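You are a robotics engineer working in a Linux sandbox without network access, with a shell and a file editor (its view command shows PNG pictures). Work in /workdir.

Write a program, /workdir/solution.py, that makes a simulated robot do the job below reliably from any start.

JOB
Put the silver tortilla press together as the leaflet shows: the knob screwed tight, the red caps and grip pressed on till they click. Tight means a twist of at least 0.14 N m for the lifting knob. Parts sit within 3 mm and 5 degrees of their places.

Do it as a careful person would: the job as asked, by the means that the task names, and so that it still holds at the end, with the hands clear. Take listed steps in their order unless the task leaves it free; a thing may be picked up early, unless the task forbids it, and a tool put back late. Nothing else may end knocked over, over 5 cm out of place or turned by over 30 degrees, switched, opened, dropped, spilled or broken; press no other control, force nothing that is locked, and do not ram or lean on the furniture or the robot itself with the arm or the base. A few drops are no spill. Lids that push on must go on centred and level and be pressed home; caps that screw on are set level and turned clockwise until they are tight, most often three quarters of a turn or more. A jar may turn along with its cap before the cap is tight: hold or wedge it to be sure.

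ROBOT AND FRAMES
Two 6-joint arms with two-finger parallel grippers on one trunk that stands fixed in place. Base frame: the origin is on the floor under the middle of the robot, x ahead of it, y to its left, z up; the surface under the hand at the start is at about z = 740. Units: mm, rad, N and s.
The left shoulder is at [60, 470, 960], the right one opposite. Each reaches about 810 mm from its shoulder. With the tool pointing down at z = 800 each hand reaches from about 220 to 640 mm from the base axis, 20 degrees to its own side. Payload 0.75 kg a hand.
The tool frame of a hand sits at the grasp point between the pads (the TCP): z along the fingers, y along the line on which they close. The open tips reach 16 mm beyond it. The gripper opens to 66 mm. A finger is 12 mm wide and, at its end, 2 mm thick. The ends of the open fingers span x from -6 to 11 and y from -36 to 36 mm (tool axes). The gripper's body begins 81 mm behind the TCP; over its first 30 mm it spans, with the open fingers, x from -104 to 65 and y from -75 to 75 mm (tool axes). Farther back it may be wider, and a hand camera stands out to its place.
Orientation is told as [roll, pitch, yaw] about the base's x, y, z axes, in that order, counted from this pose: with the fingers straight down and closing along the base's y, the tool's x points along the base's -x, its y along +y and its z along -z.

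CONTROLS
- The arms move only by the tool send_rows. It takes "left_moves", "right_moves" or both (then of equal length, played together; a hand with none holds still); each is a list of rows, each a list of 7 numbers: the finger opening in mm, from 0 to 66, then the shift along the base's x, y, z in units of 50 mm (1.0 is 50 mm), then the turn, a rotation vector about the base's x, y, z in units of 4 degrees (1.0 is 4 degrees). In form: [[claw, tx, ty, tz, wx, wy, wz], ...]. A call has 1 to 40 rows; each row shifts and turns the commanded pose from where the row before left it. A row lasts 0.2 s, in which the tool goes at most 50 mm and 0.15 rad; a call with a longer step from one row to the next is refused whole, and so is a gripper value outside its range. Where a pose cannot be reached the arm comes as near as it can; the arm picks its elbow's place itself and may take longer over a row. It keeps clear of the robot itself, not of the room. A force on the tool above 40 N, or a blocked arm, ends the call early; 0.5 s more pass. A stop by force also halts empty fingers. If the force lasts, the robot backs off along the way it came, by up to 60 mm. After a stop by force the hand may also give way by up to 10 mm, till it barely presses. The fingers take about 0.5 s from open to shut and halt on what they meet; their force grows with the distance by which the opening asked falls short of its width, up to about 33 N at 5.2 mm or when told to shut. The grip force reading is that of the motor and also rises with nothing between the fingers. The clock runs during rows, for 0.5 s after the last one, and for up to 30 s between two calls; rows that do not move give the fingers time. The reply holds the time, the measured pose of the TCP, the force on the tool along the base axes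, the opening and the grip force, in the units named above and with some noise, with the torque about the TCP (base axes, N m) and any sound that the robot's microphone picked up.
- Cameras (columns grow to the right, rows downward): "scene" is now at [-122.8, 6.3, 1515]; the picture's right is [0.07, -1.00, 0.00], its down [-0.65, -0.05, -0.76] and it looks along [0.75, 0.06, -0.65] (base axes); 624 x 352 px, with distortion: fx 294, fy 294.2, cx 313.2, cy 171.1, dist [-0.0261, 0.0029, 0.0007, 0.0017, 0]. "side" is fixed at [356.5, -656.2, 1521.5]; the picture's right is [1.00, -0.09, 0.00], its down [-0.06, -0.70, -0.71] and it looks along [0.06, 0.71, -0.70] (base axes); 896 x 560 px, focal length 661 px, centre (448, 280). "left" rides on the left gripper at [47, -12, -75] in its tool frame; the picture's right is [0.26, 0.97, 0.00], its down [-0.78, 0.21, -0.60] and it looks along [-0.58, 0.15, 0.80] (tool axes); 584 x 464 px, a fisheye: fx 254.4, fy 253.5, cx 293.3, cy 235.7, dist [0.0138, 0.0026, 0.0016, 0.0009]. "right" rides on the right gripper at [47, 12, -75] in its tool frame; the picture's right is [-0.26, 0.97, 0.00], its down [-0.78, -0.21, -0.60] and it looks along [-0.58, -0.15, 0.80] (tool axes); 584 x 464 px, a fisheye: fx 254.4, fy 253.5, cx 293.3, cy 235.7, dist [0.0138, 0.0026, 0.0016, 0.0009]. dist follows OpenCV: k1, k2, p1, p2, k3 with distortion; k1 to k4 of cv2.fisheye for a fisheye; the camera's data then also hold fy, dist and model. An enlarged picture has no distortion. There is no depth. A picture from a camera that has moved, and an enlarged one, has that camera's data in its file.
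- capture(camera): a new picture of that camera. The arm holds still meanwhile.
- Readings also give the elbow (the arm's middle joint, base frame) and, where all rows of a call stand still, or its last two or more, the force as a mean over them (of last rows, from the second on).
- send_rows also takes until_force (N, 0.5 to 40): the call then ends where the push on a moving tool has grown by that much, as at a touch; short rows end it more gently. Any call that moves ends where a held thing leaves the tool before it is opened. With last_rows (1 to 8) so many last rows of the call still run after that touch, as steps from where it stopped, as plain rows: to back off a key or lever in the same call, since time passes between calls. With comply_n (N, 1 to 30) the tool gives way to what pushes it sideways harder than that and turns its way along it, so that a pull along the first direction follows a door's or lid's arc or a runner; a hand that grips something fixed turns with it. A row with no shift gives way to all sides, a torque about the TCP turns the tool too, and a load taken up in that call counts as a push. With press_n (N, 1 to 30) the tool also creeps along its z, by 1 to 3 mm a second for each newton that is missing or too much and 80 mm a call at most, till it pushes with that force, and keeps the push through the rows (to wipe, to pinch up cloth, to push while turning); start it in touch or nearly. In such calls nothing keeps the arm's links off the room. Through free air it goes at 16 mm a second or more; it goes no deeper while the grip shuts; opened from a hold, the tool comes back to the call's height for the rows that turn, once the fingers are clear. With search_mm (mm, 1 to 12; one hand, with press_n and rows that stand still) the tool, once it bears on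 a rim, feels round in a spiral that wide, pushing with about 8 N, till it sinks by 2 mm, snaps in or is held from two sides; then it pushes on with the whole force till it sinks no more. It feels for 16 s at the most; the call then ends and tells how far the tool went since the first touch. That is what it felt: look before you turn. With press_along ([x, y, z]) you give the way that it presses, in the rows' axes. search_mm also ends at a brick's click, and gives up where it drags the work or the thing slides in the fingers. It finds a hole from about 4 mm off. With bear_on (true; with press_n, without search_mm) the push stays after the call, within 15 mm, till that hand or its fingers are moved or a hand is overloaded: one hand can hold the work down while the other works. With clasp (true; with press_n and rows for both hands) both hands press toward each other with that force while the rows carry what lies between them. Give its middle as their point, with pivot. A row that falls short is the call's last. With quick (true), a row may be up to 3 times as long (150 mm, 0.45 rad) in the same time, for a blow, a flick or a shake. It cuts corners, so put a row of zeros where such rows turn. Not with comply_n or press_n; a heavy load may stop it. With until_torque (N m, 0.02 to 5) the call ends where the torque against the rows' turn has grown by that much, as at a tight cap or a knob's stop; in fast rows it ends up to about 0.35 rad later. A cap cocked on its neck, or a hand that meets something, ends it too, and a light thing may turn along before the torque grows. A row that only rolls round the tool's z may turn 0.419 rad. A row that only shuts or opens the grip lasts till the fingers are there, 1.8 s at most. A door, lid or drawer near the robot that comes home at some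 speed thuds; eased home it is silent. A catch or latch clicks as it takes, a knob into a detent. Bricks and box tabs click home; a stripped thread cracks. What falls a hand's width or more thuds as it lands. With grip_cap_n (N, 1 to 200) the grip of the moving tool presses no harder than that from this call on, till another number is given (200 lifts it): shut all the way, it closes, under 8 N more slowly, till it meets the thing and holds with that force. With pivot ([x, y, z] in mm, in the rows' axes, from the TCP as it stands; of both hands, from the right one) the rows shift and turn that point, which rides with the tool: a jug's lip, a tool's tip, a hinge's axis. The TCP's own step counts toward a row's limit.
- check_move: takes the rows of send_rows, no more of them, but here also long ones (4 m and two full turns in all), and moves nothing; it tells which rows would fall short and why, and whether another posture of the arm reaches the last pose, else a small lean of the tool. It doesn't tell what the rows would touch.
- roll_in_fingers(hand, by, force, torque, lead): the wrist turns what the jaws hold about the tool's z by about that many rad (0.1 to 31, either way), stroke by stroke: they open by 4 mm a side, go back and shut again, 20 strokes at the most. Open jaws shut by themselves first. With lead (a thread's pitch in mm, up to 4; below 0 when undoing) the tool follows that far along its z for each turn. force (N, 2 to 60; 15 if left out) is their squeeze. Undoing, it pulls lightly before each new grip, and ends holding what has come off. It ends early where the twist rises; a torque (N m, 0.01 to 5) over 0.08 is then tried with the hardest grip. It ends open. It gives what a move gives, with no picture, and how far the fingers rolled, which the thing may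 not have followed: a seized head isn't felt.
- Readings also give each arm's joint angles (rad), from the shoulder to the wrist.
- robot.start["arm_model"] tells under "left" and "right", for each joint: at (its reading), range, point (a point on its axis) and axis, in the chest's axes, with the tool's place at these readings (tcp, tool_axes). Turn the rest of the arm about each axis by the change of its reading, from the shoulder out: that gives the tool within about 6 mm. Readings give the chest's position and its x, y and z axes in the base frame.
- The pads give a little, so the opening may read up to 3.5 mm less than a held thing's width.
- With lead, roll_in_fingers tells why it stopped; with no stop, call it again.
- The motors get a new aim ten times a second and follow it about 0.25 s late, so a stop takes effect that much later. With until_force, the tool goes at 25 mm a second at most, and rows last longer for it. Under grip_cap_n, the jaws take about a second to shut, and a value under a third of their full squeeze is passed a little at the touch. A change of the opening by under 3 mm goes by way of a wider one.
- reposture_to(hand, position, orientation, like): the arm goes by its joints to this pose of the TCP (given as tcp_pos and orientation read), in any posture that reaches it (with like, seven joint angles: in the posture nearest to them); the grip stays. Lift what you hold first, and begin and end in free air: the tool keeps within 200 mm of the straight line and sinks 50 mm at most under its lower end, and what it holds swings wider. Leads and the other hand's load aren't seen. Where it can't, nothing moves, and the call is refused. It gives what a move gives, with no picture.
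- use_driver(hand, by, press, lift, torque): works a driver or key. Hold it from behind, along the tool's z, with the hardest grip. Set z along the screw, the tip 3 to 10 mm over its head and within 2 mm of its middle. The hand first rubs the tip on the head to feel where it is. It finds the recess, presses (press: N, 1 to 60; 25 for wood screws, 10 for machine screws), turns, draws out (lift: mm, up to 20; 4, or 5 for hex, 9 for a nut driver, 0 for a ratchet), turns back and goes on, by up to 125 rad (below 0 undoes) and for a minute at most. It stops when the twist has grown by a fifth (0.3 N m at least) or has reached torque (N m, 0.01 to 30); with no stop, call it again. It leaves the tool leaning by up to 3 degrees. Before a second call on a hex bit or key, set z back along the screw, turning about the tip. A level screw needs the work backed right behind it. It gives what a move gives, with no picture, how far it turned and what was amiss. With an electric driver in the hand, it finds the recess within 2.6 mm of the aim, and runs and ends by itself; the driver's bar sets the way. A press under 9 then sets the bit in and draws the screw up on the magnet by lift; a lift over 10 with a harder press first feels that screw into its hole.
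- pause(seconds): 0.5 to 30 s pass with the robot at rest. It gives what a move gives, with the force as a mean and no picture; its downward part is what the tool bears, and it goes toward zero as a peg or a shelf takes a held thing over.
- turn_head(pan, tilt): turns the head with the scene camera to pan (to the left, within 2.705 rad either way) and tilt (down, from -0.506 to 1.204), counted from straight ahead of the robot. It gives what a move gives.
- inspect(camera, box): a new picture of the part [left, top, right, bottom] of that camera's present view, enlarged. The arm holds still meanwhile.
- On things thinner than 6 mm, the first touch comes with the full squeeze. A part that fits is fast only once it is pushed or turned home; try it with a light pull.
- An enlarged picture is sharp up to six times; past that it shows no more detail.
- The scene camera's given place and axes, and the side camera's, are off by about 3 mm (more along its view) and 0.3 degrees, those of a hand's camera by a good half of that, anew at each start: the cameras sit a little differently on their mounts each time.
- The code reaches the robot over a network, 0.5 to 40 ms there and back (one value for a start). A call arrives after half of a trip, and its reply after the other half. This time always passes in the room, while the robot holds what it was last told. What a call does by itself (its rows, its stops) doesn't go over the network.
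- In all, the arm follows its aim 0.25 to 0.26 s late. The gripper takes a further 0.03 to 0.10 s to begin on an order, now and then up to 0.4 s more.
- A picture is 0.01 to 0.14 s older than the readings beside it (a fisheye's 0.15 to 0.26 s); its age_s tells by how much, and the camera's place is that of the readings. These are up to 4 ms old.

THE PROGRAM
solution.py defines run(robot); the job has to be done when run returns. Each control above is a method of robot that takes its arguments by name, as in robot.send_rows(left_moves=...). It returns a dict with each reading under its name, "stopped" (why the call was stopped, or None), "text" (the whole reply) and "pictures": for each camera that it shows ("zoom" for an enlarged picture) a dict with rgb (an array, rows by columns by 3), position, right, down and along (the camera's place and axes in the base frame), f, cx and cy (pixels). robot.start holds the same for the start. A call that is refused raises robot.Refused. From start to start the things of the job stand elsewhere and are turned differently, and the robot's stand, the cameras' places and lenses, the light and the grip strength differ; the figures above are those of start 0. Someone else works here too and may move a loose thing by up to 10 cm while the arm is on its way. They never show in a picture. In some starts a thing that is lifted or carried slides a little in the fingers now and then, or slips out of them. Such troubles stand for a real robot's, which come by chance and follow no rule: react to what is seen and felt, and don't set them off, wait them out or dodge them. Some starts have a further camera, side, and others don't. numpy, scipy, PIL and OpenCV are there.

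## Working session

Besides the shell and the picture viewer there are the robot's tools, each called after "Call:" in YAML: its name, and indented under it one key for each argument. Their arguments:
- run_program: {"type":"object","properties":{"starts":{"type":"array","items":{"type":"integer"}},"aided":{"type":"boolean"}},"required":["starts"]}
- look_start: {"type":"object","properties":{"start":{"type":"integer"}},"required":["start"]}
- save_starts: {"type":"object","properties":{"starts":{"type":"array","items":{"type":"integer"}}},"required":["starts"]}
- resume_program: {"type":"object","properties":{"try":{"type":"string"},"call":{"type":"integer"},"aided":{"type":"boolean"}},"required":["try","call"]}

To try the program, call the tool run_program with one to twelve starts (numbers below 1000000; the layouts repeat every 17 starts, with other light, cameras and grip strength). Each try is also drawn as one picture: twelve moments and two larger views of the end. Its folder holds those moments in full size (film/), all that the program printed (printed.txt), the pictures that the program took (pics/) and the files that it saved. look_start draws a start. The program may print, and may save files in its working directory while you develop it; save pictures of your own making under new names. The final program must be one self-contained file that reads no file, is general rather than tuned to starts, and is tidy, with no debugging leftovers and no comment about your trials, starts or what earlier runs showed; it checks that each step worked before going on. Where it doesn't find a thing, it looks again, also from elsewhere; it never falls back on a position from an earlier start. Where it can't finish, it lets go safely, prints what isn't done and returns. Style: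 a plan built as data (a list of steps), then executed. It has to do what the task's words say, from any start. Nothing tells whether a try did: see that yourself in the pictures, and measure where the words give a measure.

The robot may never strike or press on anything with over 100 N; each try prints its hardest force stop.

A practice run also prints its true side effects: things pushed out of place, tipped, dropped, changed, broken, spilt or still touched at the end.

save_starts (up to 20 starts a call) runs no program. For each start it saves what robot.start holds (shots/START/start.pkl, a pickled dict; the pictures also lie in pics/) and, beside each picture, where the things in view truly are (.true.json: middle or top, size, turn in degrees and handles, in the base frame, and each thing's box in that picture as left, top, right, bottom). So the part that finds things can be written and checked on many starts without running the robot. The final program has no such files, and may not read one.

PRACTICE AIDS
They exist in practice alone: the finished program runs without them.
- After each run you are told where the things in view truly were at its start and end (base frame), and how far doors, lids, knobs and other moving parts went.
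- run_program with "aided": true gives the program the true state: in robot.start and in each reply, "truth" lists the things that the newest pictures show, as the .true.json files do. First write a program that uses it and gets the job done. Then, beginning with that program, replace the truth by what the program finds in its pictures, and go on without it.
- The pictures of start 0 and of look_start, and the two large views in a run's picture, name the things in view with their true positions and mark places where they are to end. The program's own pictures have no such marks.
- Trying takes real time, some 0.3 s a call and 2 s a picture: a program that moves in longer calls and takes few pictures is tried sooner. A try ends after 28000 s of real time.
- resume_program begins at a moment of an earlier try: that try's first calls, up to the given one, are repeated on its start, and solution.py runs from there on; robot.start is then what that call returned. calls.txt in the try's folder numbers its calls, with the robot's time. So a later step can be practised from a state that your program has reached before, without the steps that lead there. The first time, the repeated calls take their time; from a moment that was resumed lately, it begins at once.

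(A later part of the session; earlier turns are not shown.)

View /workdir/pics/a.png

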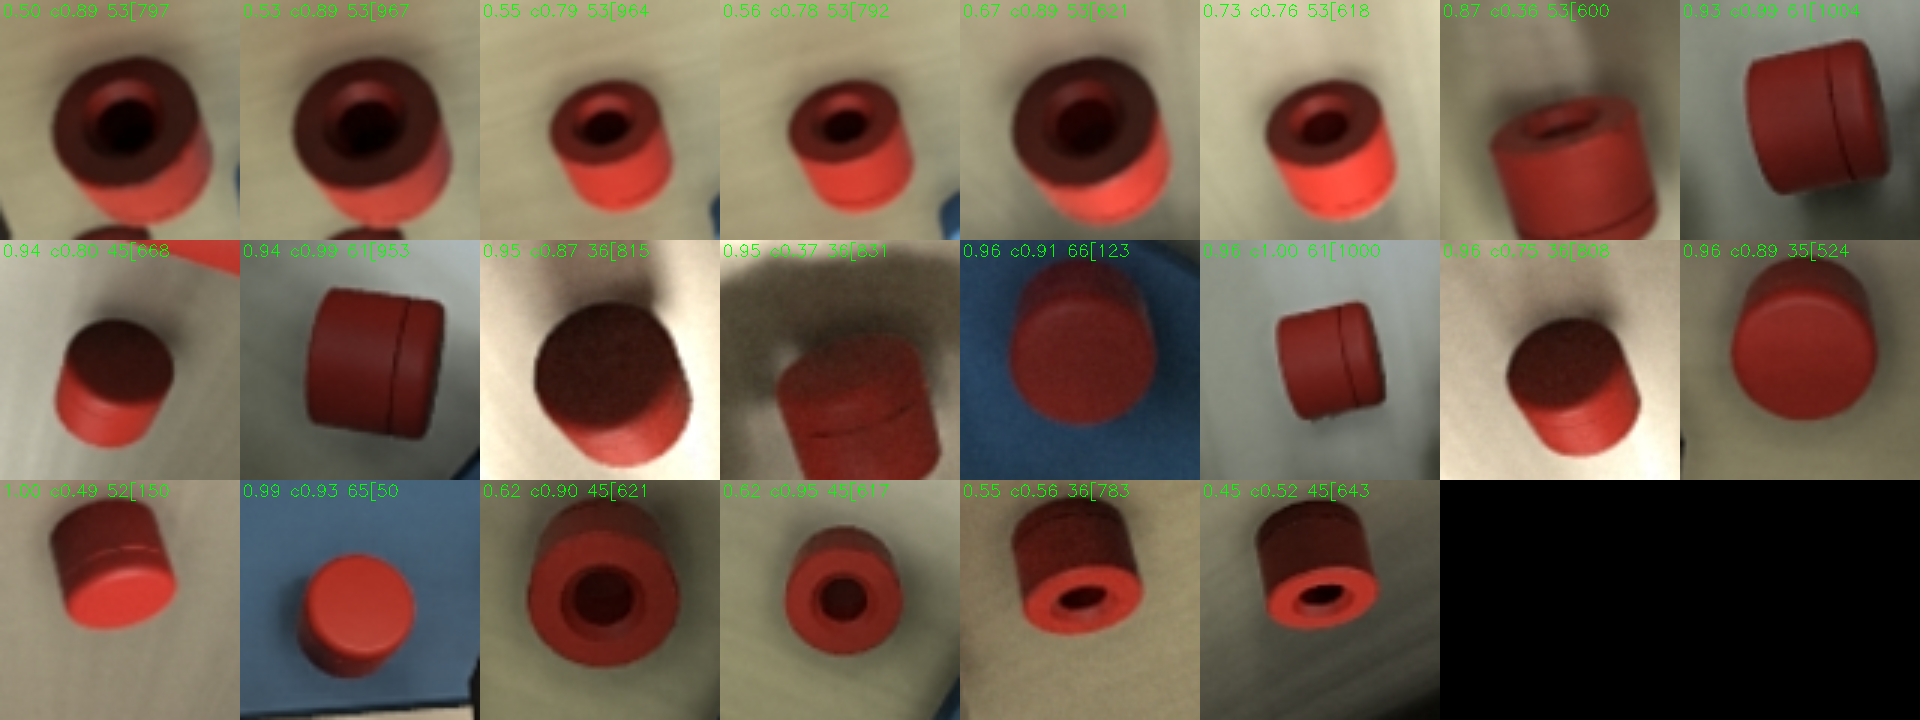

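```bash
cd /workdir; cat /tmp/ev_old.txt | tail -3; cat /tmp/ev_new.txt | tail -3; wc -l src/*.py; ps aux | grep python | head
```

```text
156 done
156 done
   147 src/k_arm.py
    92 src/k_cam.py
   208 src/k_find.py
   227 src/k_fit.py
    76 src/k_geom.py
   176 src/k_hand.py
   137 src/k_haul.py
   318 src/k_job.py
    61 src/k_kin.py
    72 src/k_kinds.py
   119 src/k_look.py
    90 src/k_parts.py
   279 src/k_plan.py
   175 src/k_room.py
   163 src/k_solid.py
   503 src/k_steps.py
  2843 total
agent    13633  0.0  0.0   4320  2684 ?        S    00:04   0:00 grep python
```

```bash
cd /workdir; cat src/k_steps.py
```

```text
PECKS = [0 * Z, 0 * Z] + [r * turn(a)[:3, 0] for r, first in ((2.6, 0), (4.6, 0), (3.6, 45)) for a in first + vec(0, 180, 90, 270)]
SOFT_GRIP, FIRM_GRIP, FULL_GRIP, TIGHT = 15, 23, 200, 0.24


def misfit(part):
    """How far a seated part's middle is from its place (mm) and how far it is turned (degrees)."""
    off = inv(part.seat.T) @ part.T
    turned = np.arccos(min(off[2, 2], 1.0)) if part.kind.round else norm(rotvec(off[:3, :3]))
    return norm(apply(off, part.solid.centre) - part.solid.centre), np.degrees(turned)


def lies_true(part, within):
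    shift, turned = misfit(part)
    return shift < within and turned < 3.5


class Fitting:
    """A held part on its way into its seat. Places are those of its tip, in the seat's axes."""

    def __init__(self, job, seat, hold):
        self.job, self.seat, self.hold, self.hand = job, seat, hold, hold.hand
        self.part, self.on, self.eyes = hold.hand.held, job.seated(seat.on), [hold.hand]
        self.bearing = 0 * Z

    @property
    def frame(self):
        return self.on.world @ self.seat.T @ pose(None, self.seat.tip)

    def tool(self, place, roll=0.0):
        tip = pose(None, self.seat.tip)
        return self.frame @ pose(rot(Y * np.radians(-roll)), place) @ inv(tip) @ self.hold.turn @ inv(self.part.T)

    def error(self, point=None):
        """Where the tip, or another point of the part, is from where it belongs."""
        point = self.seat.tip if point is None else point
        return apply(inv(self.on.world @ self.seat.T) @ self.part.world @ inv(self.hold.turn), point) - point

    def look(self, span=NEAR):
        look(self.eyes, [self.part, self.job.base], span)

    def steer(self, place, roll=0.0, within=0.8):
        self.hand.slide(self.tool(place, roll), step=6.0, within=within, point=apply(self.part.T, self.seat.tip))
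        self.note()

    def push(self, place, roll=0.0):
        self.hand.slide(self.tool(place, roll), step=2.5, touching=True)
        self.note()

    def note(self):
        self.hand.way_out = (self.seat.mouth + 15 - self.error()[2]) * self.frame[:3, 2]

    def watch(self, sides, spot, busy, nearest):
        """Has the other hand's camera watch a spot of the base, from one of the sides."""
        other, T = self.hand.other, self.job.base.world
        sides = sides @ T[:3, :3].T - 0.25 * other.chain.sign * Y
        place = lookout(other, apply(T, spot), sides, np.vstack([self.hold.spheres, *busy]), nearest)
        if place is not None:
            other.go(place, 10.0)
            self.eyes.append(other)

    def back_up(self):
        """Has the other hand hold what the part goes on; the lever is set straight and kept down."""
        other = self.hand.other
        (straighten if self.on.kind is LEVER else take)(other, self.on, self.hold.helper)
        if self.on.kind is LEVER:
            other.exert = self.bearing = -4 * Z
            other.play([other.aim])
        self.eyes.append(other)

    def call_other(self):
        """Brings the other hand to back the work or to watch it."""
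        seat = self.seat
        if seat.backed:
            self.back_up()
        elif seat is LOWER_SEAT:
            self.watch(seat.views, seat.spot, [], 170)
        elif seat is not KNOB_SEAT:
            sweep = [as_spheres(self.part.points(self.tool(d * Z) @ self.part.T), 1.0) for d in (0, seat.hover)]
            self.watch(seat.views, seat.spot, sweep, 85)
        self.look(LOST)

    def come_in(self):
        """Brings the part before its seat."""
        self.hand.go(self.tool(self.seat.hover * Z))
        self.call_other()
        slip = self.part.T @ self.hold.grasp.T
        if norm(apply(slip, PINCH) - PINCH) > 8 or norm(rotvec(slip[:3, :3])) > 0.35:
            raise Trouble(f'the {self.part.name} has slid too far in the fingers')

    def enter_fork(self):
        """A knuckle fits its fork too closely to drop in: it goes in rolled, feels for one ear and is set straight."""
        roll = 7.0 if self.part.kind is LEVER else 5.0
        first = min((1, -1), key=lambda k: self.hand.chain.stretch(self.tool(30 * Z, k * roll)))
        for k, aside in ((first, 0), (first, 2), (-first, 0)):
            self.steer(((4 + aside) * k, 0, 35), k * roll, 1.5)
            self.look()
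            self.steer(((4 + aside) * k, 0, 29), k * roll)
            for x, z, share in ((4 + aside, 20.5, 1), (-6, 16.5, 1), (-4, 12, 0.7)):
                self.push((x * k, 0, z), k * roll * share)
            self.look()
            if self.error()[2] < 19.5:
                return self.push(6 * Z)
            self.push(35 * Z)
        raise Trouble(f'the {self.part.name} does not go between the ears')

    def set_down(self, height):
        """Floats the part just over its seat, corrects, and lowers it."""
        for _ in range(3):
            self.look()
            self.hand.slide(self.tool(height * Z), step=5.0, within=0.7, point=PINCH)
            self.push(-3 * Z)
            self.look()
            if max(norm(self.error(p) * (1, 1, 0.4)) for p in (self.seat.tip, self.part.solid.centre)) < 1.7:
                return
            self.push(height * Z)
        self.push(-3 * Z)

    def thrust(self, aside, depth):
        """Pushes the part on for as long as it follows, steering against the sag that would make it bind."""
        goal = self.error()[2]
        while self.error()[2] - goal < 5.5 and goal > depth - 7:
            goal = max(self.error()[2] - 9, depth - 7)
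            line = aside * np.clip(goal / (0.8 * self.seat.mouth), 0.3, 1)
            self.push(line + np.clip(0.7 * (line - self.error()), -3, 3) * (1, 1, 0) + goal * Z)

    def insert(self, depth):
        """Slides the part in along its axis to within that depth of home; where it sticks, it is tried a little aside."""
        self.steer((self.seat.mouth + 6) * Z, within=1.2)
        self.look()
        pecks, deepest = list(PECKS), self.seat.mouth
        while pecks:
            aside = pecks.pop(0)
            self.steer(aside + min(self.error()[2] + 3, self.seat.mouth + 3) * Z, within=0.7)
            self.thrust(aside, depth)
            if not self.hand.feels() and self.error()[2] < self.seat.mouth - 9:
                self.hand_over()
                break
            self.look()
            if self.error()[2] < depth:
                return
            if self.error()[2] < deepest - 3.5:
                pecks, deepest = PECKS[1:], self.error()[2]
        raise Trouble(f'the {self.part.name} does not slide home')

    def squeeze(self, force, from_here=False):
        """The two hands push the part and the work together."""
        hands, axis = (self.hand, self.hand.other), self.frame[:3, 2]
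        hands[0].exert, hands[1].exert = -force * axis, force * axis + self.bearing
        rows = [hand.rows([hand.q + hand.trim if from_here else hand.aim] * 3) for hand in hands]
        rows = [r + [r[0][:1] + [0] * 6] * (max(map(len, rows)) - len(r)) for r in rows]
        reply = self.job.robot.send_rows(**{hand.side + '_moves': r for hand, r in zip(hands, rows)})
        for hand in hands:
            hand.read(reply)
            if reply['stopped']:
                hand.rest()
        return not reply['stopped']

    def click(self):
        """Presses harder and harder till the part clicks, then eases off without any pull on it.

        Between tries the fingers pinch anew, which frees a part that sits cocked."""
        room, self.part.seat = self.job.room, self.seat
        for most in (12, 18, 24, 30):
            for force in range(3, most + 1, 3):
                if not self.squeeze(force) or room.latched:
                    break
            self.squeeze(3, from_here=True)
            if room.latched:
                break
            if self.error()[2] < 4:
                self.squeeze(1)
                for hand in self.eyes[:2 if self.part.kind is CAP else 1]:
                    hand.grip(hand.grasp.width + 6)
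                    hand.pinch(hand.grasp)
        self.look()
        if not room.latched and self.job.attempt > 2:
            room.latched = norm(self.error() * (0.4, 0.4, 1)) < 1.0
        for hand in self.eyes:
            hand.claw = hand.grasp.width + 14
        self.squeeze(1)

    def hand_over(self):
        """From now on the part goes with what it sits on."""
        self.part.attach(self.on, inv(self.on.world) @ self.part.world @ inv(self.hold.turn))
        self.part.seat, self.hand.held = self.seat, None

    def leave(self):
        """Lets the part go in its seat and looks at it."""
        self.hand_over()
        for hand in self.eyes:
            if hand.grasp is not None:
                hand.let_go()
        look(self.eyes, [self.job.base], FAR)


def bring(job, seat):
    fitting = Fitting(job, seat, job.fetch(seat))
    fitting.come_in()
    return fitting


def regrasp(job, seat, holds):
    """Takes hold again of a part in its seat."""
    part, hold = job.seated(seat), cheapest(holds.values())
    if hold is None:
        raise Trouble(f'no hand can take hold of the {part.name} in its place')
    hold.hand.other.go_home()
    take(hold.hand, part, hold)
    own(hold.hand, part, hold)
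    part.seat = seat
    return Fitting(job, seat, hold)


def haul_base(job, haul, drift):
    """Draws the base along; drift: that of the room when the haul was planned."""
    base, hand, room = job.base, haul.hold.hand, job.room
    hand.other.go_home()
    take(hand, base, haul.hold)
    own(hand, base, haul.hold)
    base.seat, lift = BASE_SEAT, (5.5 if haul.raised else 2.0) * Z
    poses = [shifted(T, room.drift - drift) for T in haul.poses]
    hand.exert = lift
    if haul.raised:
        hand.slide(haul.stance(poses[0]) @ haul.hold.T, step=4.0, within=3.0)
    for i in range(2, len(poses), 4):
        hand.exert, hand.wring = lift + 0.8 * vec(haul.force[i].real, haul.force[i].imag, 0), 0.8 * haul.wring[i]
        hand.slide(*[haul.stance(T) @ haul.hold.T for T in poses[i - 1:i + 3]], touching=True)
    hand.exert, hand.wring = 0 * Z, 0.0
    hand.slide(room.standing(poses[-1]) @ haul.hold.T, step=4.0, touching=True)
    base.attach(None, room.standing(base.world))
    hand.let_go()


def lifters_of(job, *without):
    """The hands that can get at the upper plate once the small parts and the given ones are out of the way."""
    bares = (job.obstacles(*job.small([], socketed), *without) for socketed in (False, True))
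    holds = (picks_of(job.hands, job.upper, bare) or slides_of(job.hands, job.upper, bare) for bare in bares)
    return {hand for hand, _ in next(filter(None, holds), {})}


def bring_near(job, seat):
    """Clears the front of the bench and draws the base there, where both hands reach all round it."""
    base, upper, hands = job.base, job.upper, job.hands
    for _ in range(7):
        lifters, fixtures, job.station = lifters_of(job), job.fixtures(), None
        if lifters and station_cost(hands, base.T, fixtures, lifters, 0.8) < 20:
            job.station = base.T
            job.clear(job.zone())
            job.park(upper, job.zone(), ready=True)
            job.station = None
            return
        best, hauls, stays = np.inf, [], [] if lifters else [(inv(upper.T), upper.solid)]
        for cost, T in stations(hands, base, fixtures, stays, lifters or lifters_of(job, base) or hands):
            found = plan_hauls(hands, base, T, fixtures + stays)
            if found and cost + sum(haul.cost for haul in found) < best:
                best, hauls, job.station = cost + sum(haul.cost for haul in found), found, T
        if not hauls:
            break
        drift, zone = job.room.drift, job.zone()
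        for haul in hauls:
            zone += [shadow(base.points(a), base.points(b)) for a, b in zip(haul.poses[::4], haul.poses[4::4])]
            zone += [shadow(below(haul.spheres, 800))]
        for part in job.small([]):
            job.park(part, zone)
        for part in [upper] * bool(lifters) + [p for p in job.loose() if p.kind is PIN]:
            job.park(part, zone, ready=True)
        job.clear(zone, but=upper)
        haul_base(job, hauls[0], drift)
        job.survey()
    raise Trouble('the base cannot be brought to where both hands reach it')


def lay_plate(job, seat):
    """Lays a plate in its place."""
    if job.seated(seat) is None:
        fitting = bring(job, seat)
        if seat is LOWER_SEAT:
            fitting.steer(12 * Z, within=1.5)
        else:
            fitting.enter_fork()
        fitting.set_down(7.0 if seat is LOWER_SEAT else 3.5)
        fitting.leave()
        if lies_true(fitting.part, 2.3):
            return
    centre(job, seat, 2.0)


def centre(job, seat, within=1.4):
    """Shifts a seated plate within its play till it lies in the middle of its place."""
    part = job.seated(seat)
    for allowed in (within, within + 0.3, within + 0.6, 2.8):
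        job.look_over()
        if lies_true(part, allowed):
            return
        if allowed == 2.8:
            break
        fitting = regrasp(job, seat, all_holds(job.hands, part.kind.grasps, part.kind, part.world, 8 * Z, job.obstacles(),
                                               play=15.0, roll=0.3, reach=LAY_REACH + 15, spare=0.4))
        fitting.hand.exert = part.kind.weight * Z
        fitting.watch(LOWER_SEAT.views, LOWER_SEAT.spot, [], 150)
        fitting.look(LOST)
        fitting.set_down(7.0 if seat is LOWER_SEAT else 2.0)
        fitting.leave()
    raise Trouble(f'the {part.name} does not lie true')


def lay_lever(job, seat):
    """Lays the lever in its fork, and slides it along there till its eye lies between the holes of the ears."""
    lever, base = job.seated(seat), job.base

    def place():
        return base.world @ shifted(seat.T, lever.T[1, 3] * Y + FORK * Y)

    if lever is None:
        fitting = bring(job, seat)
        fitting.enter_fork()
        fitting.look()
        fitting.steer(3 * Z)
        fitting.push(-3 * Z)
        fitting.hand_over()
        lever, hold = fitting.part, fitting.hold
    else:
        hold = cheapest(job.goals(seat).values())
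        if hold is None:
            raise Trouble('no hand reaches the lever')
        hold.hand.other.go_home()
        approach(hold.hand, hold, lambda: place() @ inv(hold.turn), [base])
    hand = hold.hand
    hand.grasp = hold.grasp
    for allowed in (1.0, 1.2, 1.4, 1.6, 1.9, 2.2, 0):
        hand.relax()
        hand.grip(hold.opening)
        with suppress(Unseen):
            look([hand], [lever, base])
        if lever.score < 0.6 * LEVER.score:
            hand.let_go()
            job.confirm(lever)
            raise Trouble('the lever does not lie in its fork')
        shift = base.world[:3, 1] * -(lever.T[1, 3] + FORK)
        if norm(shift) < allowed:
            return hand.let_go()
        if allowed:
            hand.slide(place() @ hold.grasp.T, step=4.0, within=1.0, point=PINCH)
            hand.pinch(hold.grasp)
            hand.slide(shifted(hand.now, shift), step=2.0, within=0.5, point=PINCH)
    raise Trouble('the eye of the lever does not line up with the ears')


def slip_in(job, seat):
    """Slides a pin through its hinge, or the knob onto its stud; if that has failed before, the hinge is lined up anew."""
    part, depth = job.seated(seat), 2.5 if seat.kind is PIN else 8.0
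    if part is None:
        if job.attempt and seat is HINGE_PIN:
            centre(job, UPPER_SEAT)
        if job.attempt and seat is PIVOT_PIN:
            lay_lever(job, LEVER_SEAT)
        fitting = bring(job, seat)
    elif misfit(part)[0] > depth + 2:
        fitting = regrasp(job, seat, job.goals(seat))
        part.seat = None
        fitting.call_other()
    else:
        return
    fitting.insert(depth)
    fitting.leave()


def press_on(job, seat):
    """Presses a cap or the grip on till it clicks, while the other hand holds the pin or the lever against it."""
    part, room = job.seated(seat), job.room
    if part is not None and part.fast:
        return
    if part is None:
        fitting = bring(job, seat)
    else:
        fitting = regrasp(job, seat, job.goals(seat))
        fitting.call_other()
    room.latched = False
    if part is None:
        fitting.insert(8.0 if seat.kind is CAP else 20.0)
    fitting.click()
    with suppress(Unseen):
        fitting.leave()
    part = fitting.part
    part.fast = room.latched
    if part.score < 0.6 * part.kind.score:
        job.confirm(part)
    if not part.fast:
        raise Trouble(f'the {part.name} has not clicked home')


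def twist_home(hand):
    """Turns on in small steps with a firm grip; tells whether the twist rose to the tight one."""
    hand.grip(0, grip_cap_n=FIRM_GRIP)
    twists = [0.0]
    for _ in range(30):
        angle = hand.chain.sign * hand.aim[5] + 0.02
        if angle > 3.0:
            break
        hand.roll(angle, 0.02)
        twists.append(hand.twist)
        if np.mean(twists[-2:]) > TIGHT:
            return True
    return False


def screw_tight(job, seat):
    """Turns the knob stroke by stroke, the wrist's axis on the knob's, till it is tight."""
    knob = job.seated(seat)
    hold = cheapest(job.goals(seat).values())
    if hold is None:
        raise Trouble('no hand reaches the knob')
    hand = hold.hand
    hand.other.go_home()
    hand.claw = 46.0
    hand.go(back(knob.world @ hold.T, 18))
    seen = []
    for angle in (0.54, -2.6):
        hand.roll(angle, 0.3)
        look([hand], [job.base], FAR)
        seen.append(hand.T @ inv(hand.now) @ knob.world)
    axis, hand.tool.T = unit(seen[0][:3, 2] + seen[1][:3, 2]), np.eye(4)
    point = np.mean([apply(T @ hold.T, PINCH[2] * Z) for T in seen], 0)
    R = tool_frame(-axis, hand.T[:3, 1])
    try:
        for stroke in range(16):
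            depth = 2 + min(0.8 * stroke, max(knob.T[2, 3] - STUD[2], 0))
            hand.slide(pose(R, point + (PINCH[2] - depth) * axis), step=5.0, within=0.8, point=PINCH)
            hand.relax()
            hand.pinch(hold.grasp, grip_cap_n=SOFT_GRIP)
            hand.exert = -3 * axis
            if not hand.roll(2.5, 0.14, until_torque=0.12) and twist_home(hand):
                break
            hand.exert = 0 * axis
            hand.grip(44)
            hand.roll(-2.6, 0.3)
        else:
            raise Trouble('the knob does not get tight')
    finally:
        hand.relax()
        hand.grip(44, grip_cap_n=FULL_GRIP)
    hand.let_go()
    look([hand], [job.base], FAR)
    if misfit(knob)[0] > 3.0:
        raise Trouble('the knob has not gone down on its stud')


def check(job, seat):
    """Looks the finished press over, and swings the lever to the middle of its play."""
    grip, lever = job.seated(GRIP_SEAT), job.seated(LEVER_SEAT)
    for allowed in (1.6, 2.0, 2.4, 3.0):
        job.look_over(grip)
        if lies_true(lever, allowed):
            return
        hold = cheapest(all_holds(job.hands, GRIP.grasps, GRIP, job.base.world @ GRIP_SEAT.on_base, 0 * Z,
                                  job.obstacles(grip), play=32.0, roll=0.25, spare=0.4).values())
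        if hold is not None and allowed < 3.0:
            hold.hand.other.go_home()
            straighten(hold.hand, grip, hold)
            hold.hand.let_go()
    raise Trouble('the lever does not lie true')


PLAN = [
    ('set the base where both hands reach it', bring_near, BASE_SEAT),
    ('lay the lower plate on the base', lay_plate, LOWER_SEAT),
    ('lay the upper plate between the low ears', lay_plate, UPPER_SEAT),
    ('push a pin through the hinge', slip_in, HINGE_PIN),
    ('press a cap on the hinge pin', press_on, HINGE_CAP),
    ('set the knob on its stud', slip_in, KNOB_SEAT),
    ('screw the knob tight', screw_tight, KNOB_SEAT),
    ('centre the upper plate', centre, UPPER_SEAT),
    ('lay the lever between the tall ears', lay_lever, LEVER_SEAT),
    ('push a pin through the lever', slip_in, PIVOT_PIN),
    ('press a cap on the lever pin', press_on, PIVOT_CAP),
    ('press the grip on the lever', press_on, GRIP_SEAT),
    ('look the press over', check, BASE_SEAT),
]


def carry_through(job, step, seat, fresh):
    """Does a step, after trouble again from a new survey; gives the last trouble if it cannot be done."""
    for job.attempt in range(7):
        try:
            if job.attempt or fresh:
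                job.survey()
            return step(job, seat)
        except Exception as trouble:
            reason = str(trouble)
            job.recover()
    return reason


def run(robot):
    job = Job(robot)
    for i, (name, step, seat) in enumerate(PLAN):
        reason = carry_through(job, step, seat, fresh=i == 0)
        if reason is not None:
            print(f'Could not {name}: {reason}.')
            print('Not done: ' + '; '.join(name for name, _, _ in PLAN[i:]) + '.')
            return
    job.recover()
    print('The tortilla press is put together.')
```

```bash
cd /workdir; cat src/k_job.py
```

```text
def approach(hand, hold, place, sights):
    """Brings the open fingers to a part, looking twice on the way. place() is the part's pose as then known."""
    hand.claw, before = hold.opening, back(place() @ hold.T, 50)
    higher = shifted(before, 40 * Z * (1.2 + before[2, 2]))
    hand.go(higher if sights[0].parent is None and hand.posture(higher, 0.5) is not None else before)
    look([hand], sights, LOST)
    hand.way_out = -45 * hand.now[:3, 2]
    hand.slide(back(place() @ hold.T, 22), within=1.5)
    look([hand], sights)
    hand.slide(place() @ hold.T, step=10.0, within=1.0)


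def take(hand, part, hold):
    """Goes to a part and pinches it."""
    approach(hand, hold, lambda: part.world, [part])
    hand.pinch(hold.grasp)


def straighten(hand, part, hold):
    """Shuts the fingers where the lever or its grip belongs, which swings the lever to the middle."""
    base, lever = part.root, part if part.kind is LEVER else part.parent
    approach(hand, hold, lambda: base.world @ part.seat.on_base, [base])
    hand.pinch(hold.grasp)
    lever.T = lever.seat.T


def own(hand, part, hold):
    """From now on the pinched part goes with the hand."""
    part.attach(hand.tool, inv(hold.grasp.T))
    hand.held, part.seat = part, None


def draw(hand, poses, force):
    """Slides the held part through poses of its own, leading with the force that this takes."""
    tools = [T @ inv(hand.held.T) for T in poses]
    hand.exert = hand.exert * Z + force * unit((tools[-1] - hand.now)[:3, 3] * (1, 1, 0))
    hand.slide(*tools, step=12.0, touching=True)


def release(hand, T):
    """Leaves the held part loose, where it rests at about T."""
    part = hand.held
    part.attach(None, T)
    hand.let_go()
    look([hand], [part], LOST)


def pick(hand, part, hold):
    lift = lift_of(part)
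    hand.other.go_home()
    take(hand, part, hold)
    own(hand, part, hold)
    if hold.drag is not None:
        draw(hand, [hold.drag @ hold.turn], 0.4 * part.kind.weight)
    hand.exert, hand.way_out = part.kind.weight * Z, None
    hand.slide(shifted(hand.now, lift), step=10.0, within=4.0)
    look([hand], [part])


def put(hand, T):
    """Sets the held part down at T."""
    def tool(height):
        return shifted(T, height * Z) @ inv(hand.held.T)

    hand.go(tool(45))
    with suppress(Unseen):
        look([hand], [hand.held])
    hand.slide(tool(10), step=12.0, within=2.0)
    hand.slide(tool(-8), step=4.0, touching=True)
    release(hand, T)


class Job:
    """The hands, the parts, and the moving of parts about the bench."""

    def __init__(self, robot):
        self.robot, self.room = robot, Room()
        self.hands = [Hand(robot, side, robot.start, self.room) for side in ('left', 'right')]
        self.hands[0].other, self.hands[1].other = self.hands[::-1]
        self.head = Head(robot, self.room)
        self.room.parts = [Part(kind) for kind in (BASE, UPPER, LOWER, LEVER, PIN, PIN, GRIP, KNOB, CAP, CAP)]
        self.base, self.upper = self.room.parts[:2]
        self.base.seat, self.station, self.attempt = BASE_SEAT, None, 0

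    def seated(self, seat):
        return next((part for part in self.room.parts if part.seat is seat), None)

    def loose(self):
        return [part for part in self.room.parts if part.seat is None and part.parent is None]

    def obstacles(self, *without):
        return self.room.obstacles(*without, *(hand.tool for hand in self.hands))

    def fixtures(self):
        """The obstacles that cannot be moved aside."""
        return self.obstacles(self.base, *(p for p in self.loose() if not self.room.in_holder(p.kind, p.T)))

    def zone(self):
        """The patch of the bench that is kept free for building."""
        return [shadow(apply(self.base.T if self.station is None else self.station, WORKSPACE))]

    def go_home(self):
        for hand in sorted(self.hands, key=lambda h: -h.now[2, 3]):
            hand.go_home()

    def survey(self):
        """Finds the base and all loose parts; what the head misses from three bearings, the hands look for."""
        self.go_home()
        missing, seen = [self.base] + self.loose(), False
        for pan in (0.15, -0.2, 0.5):
            if missing and self.head.overlook(pan):
                seen = True
                self.head.locate(missing)
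                missing = [part for part in missing if not part.found]
        if not seen:
            raise Trouble('the parts board is not in sight')
        for hand, x, y in [(h, x, -h.chain.sign * y) for h in self.hands for y in (80, 330) for x in (330, 520)]:
            if missing:
                missing = self.search(hand, vec(x, y, TABLE), missing)
        self.go_home()
        if missing:
            raise Trouble(f'the {missing[0].name} is nowhere to be seen')

    def search(self, hand, spot, parts):
        """Looks for parts with a hand's camera from high above a spot; gives those that it does not see."""
        T = lookout(hand, spot, Z, hand.other.spheres(hand.other.home), 200)
        if T is None:
            return parts
        hand.other.go_home()
        hand.go(T, 20.0)
        hand.read(self.robot.pause(seconds=0.5))
        view = true_view(hand.shot())
        for part in parts:
            for T in candidates([view], self.room, part)[:4]:
                best = examine(view, self.room, part, T, hand.shapes())
                if best.score > 0.8 * part.kind.score and not part.found:
                    part.T, part.found = best.T, True
        return [part for part in parts if not part.found]

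    def glance(self, part):
        """Has the nearer hand look at a part from above, if it can."""
        hand = min(self.hands, key=lambda h: norm(h.chain.shoulder - part.middle))
        hand.other.go_home()
        T = lookout(hand, part.middle, Z, hand.other.body(), 50 + 0.7 * part.solid.radius)
        if T is not None:
            hand.go(T, 10.0)
            look([hand], [part], LOST)

    def look_over(self, *parts):
        """Has both hands look at the press, each from its own side, and at some of its parts."""
        self.go_home()
        eyes, spot = [], apply(self.base.T, 40 * Z)
        for hand in self.hands:
            T = lookout(hand, spot, Z - 0.7 * hand.chain.sign * Y, hand.other.body(), 130)
            if T is not None:
                hand.go(T, 10.0)
                eyes.append(hand)
        if not eyes:
            raise Trouble('no hand can look at the press')
        look(eyes, [self.base, *parts], LOST)

    def confirm(self, part):
        """Looks again for a part that should be in its seat; if the press shows without it, it counts as loose."""
        try:
            self.look_over(part)
        except Unseen:
            if self.base.score > 0.6 * BASE.score and part.score < 0.4 * part.kind.score:
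                part.attach(None)
                part.seat, part.fast, part.seen_close = None, False, False
            raise

    def goals(self, seat):
        """The holds that can put a part into its seat."""
        base = self.base.T if self.station is None else self.station
        for spare in (1.0, 0.4):
            found = seat_holds(self.hands, seat, base, self.fixtures(), spare)
            if found:
                break
        return found

    def small(self, but, socketed=False):
        """The small loose parts; socketed: the pins that still stand in their sockets count too."""
        return [p for p in self.loose() if p.kind.round and p not in but and (socketed or not self.room.in_holder(p.kind, p.T))]

    def picks(self, part, zone, busy=()):
        """The holds that lift a part, once the small parts in its way are moved aside and it is slid within reach."""
        stuck = 0
        for _ in range(8):
            found = picks_of(self.hands, part, self.obstacles())
            if found:
                return found
            small = self.small([part, *busy], stuck > 0)
            bare = self.obstacles(*small)
            blocked = picks_of(self.hands, part, bare)
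            slide = None if blocked else cheapest(slides_of(self.hands, part, self.obstacles()).values())
            if slide is not None:
                slide.hand.other.go_home()
                take(slide.hand, part, slide)
                own(slide.hand, part, slide)
                draw(slide.hand, [slide.drag], 0.4 * part.kind.weight)
                release(slide.hand, pose(part.world[:3, :3], (*part.world[:2, 3], slide.drag[2, 3])))
                continue
            hold = cheapest((blocked or slides_of(self.hands, part, bare)).values())
            if hold is not None:
                lane = [shadow(below(hold.spheres, 780), part.points(), part.points(hold.drag))]
                blocker = min(small, key=lambda p: apart(lane, p.points()))
                self.park(blocker, zone + lane + [shadow(blocker.points())], [part, *busy])
            elif stuck > 1:
                break
            else:
                stuck += 1
                self.glance(part)
        raise Trouble(f'no hand can pick up the {part.name}')

    def hop(self, part, picks, goals, zone):
        plan = next_hop(self.room, part, picks, goals, zone)
        if plan is None:
            return False
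        hold, T, there = plan
        pick(hold.hand, part, hold)
        put(hold.hand, T @ there.turn)
        return True

    def next_seat(self, kind):
        return next(seat for seat in SEATS if seat.kind is kind and self.seated(seat) is None)

    def park(self, part, zone, busy=(), ready=False):
        """Moves a part out of a zone, if possible to where it can be picked up for its seat without more ado.

        busy: the parts that it makes way for. ready: it has to lie so, even if it is out of the zone already."""
        goals = None
        for _ in range(5):
            clear = not busy and self.room.in_holder(part.kind, part.T) or outside(zone, part.kind, part.T)
            if clear and not ready:
                return
            goals = goals or self.goals(self.next_seat(part.kind))
            picks = self.picks(part, zone, busy)
            if clear and (not goals or any(key in goals and picks[key].drag is None for key in picks)):
                return
            if not self.hop(part, picks, goals, zone):
                if clear:
                    return
                if not self.hop(part, picks, {}, zone):
                    break
        raise Trouble(f'there is no place to set the {part.name} aside')

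    def clear(self, zone, but=None):
        """Moves all parts out of a zone, but for those that stand in their holders."""
        for part in sorted(self.loose(), key=lambda p: (p.kind.weight, p.middle[0])):
            if part is not but:
                self.park(part, zone)

    def fetch(self, seat):
        """Picks up a part for a seat, by way of other hands and grasps if need be; gives the hold for the seat."""
        self.clear(self.zone())
        goals = self.goals(seat)
        if not goals:
            raise Trouble(f'no hand can put the {seat.kind.name} in its place')
        shoulder = cheapest(goals.values()).hand.chain.shoulder
        part = min((p for p in self.loose() if p.kind is seat.kind),
                   key=lambda p: norm(p.middle - shoulder) + 300 * (p.kind is CAP) * (1 - p.T[2, 2]))
        for _ in range(5):
            picks = self.picks(part, self.zone())
            key = min((k for k in picks if k in goals), key=lambda k: picks[k].cost + goals[k].cost, default=None)
            if key is not None:
                pick(key[0], part, picks[key])
                return goals[key]
            if not self.hop(part, picks, goals, []):
                break
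        raise Trouble(f'the {part.name} cannot be grasped the way that its place needs')

    def put_away(self, hand):
        """Sets a held part down on a free spot, or else where it is."""
        part, key = hand.held, (hand, hand.grasp)
        obstacles = self.obstacles()
        for zone in (self.zone(), []):
            for T in rests(self.room, part, [hand], zone, 6):
                hold = best_hold(*key, part.kind, T, 45 * Z, obstacles, reach=LAY_REACH)
                if hold is not None:
                    return put(hand, T @ hold.turn)
        raise Trouble(f'there is no place to put the {part.name} down')

    def lower(self, hand):
        """Lowers a held part straight down till it or the hand meets something, and lets it go."""
        body, obstacles, part = hand.body(), self.obstacles(), hand.held
        drop = next(d for d in range(0, 600, 3) if gap_to(body - (0, 0, d, 0), obstacles) < -3)
        with suppress(Trouble):
            hand.slide(shifted(hand.now, -drop * Z), step=6.0, touching=True)
        part.attach(None)
        part.seen_close = False
        hand.let_go()

    def free_hand(self, hand):
        """Gets a hand out of whatever it was doing."""
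        part = hand.held
        if part is not None and (part is self.base or not hand.feels() or part.seat is not None):
            part.attach(None) if part.seat in (None, BASE_SEAT) else part.attach(self.seated(part.seat.on), part.seat.T)
            part.seen_close, hand.held = False, None
        if hand.held is None and hand.grasp is not None:
            hand.let_go()
        elif hand.way_out is not None:
            way_out, hand.way_out = hand.way_out, None
            hand.slide(shifted(hand.now, way_out), step=6.0, touching=True)

    def recover(self):
        """After trouble, leaves the hands empty and clear."""
        for hand in sorted(self.hands, key=lambda h: h.held is not None):
            hand.exert, hand.wring = hand.exert * Z, 0.0
            with suppress(Trouble, self.robot.Refused):
                self.free_hand(hand)
        for hand in sorted(self.hands, key=lambda h: h.held is not None):
            for rid in (self.put_away, self.put_away, self.put_away, self.lower, self.lower):
                with suppress(Trouble, self.robot.Refused):
                    if hand.grasp is not None:
                        self.free_hand(hand)
                    if hand.held is not None:
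                        rid(hand)
                    hand.go_home()
```

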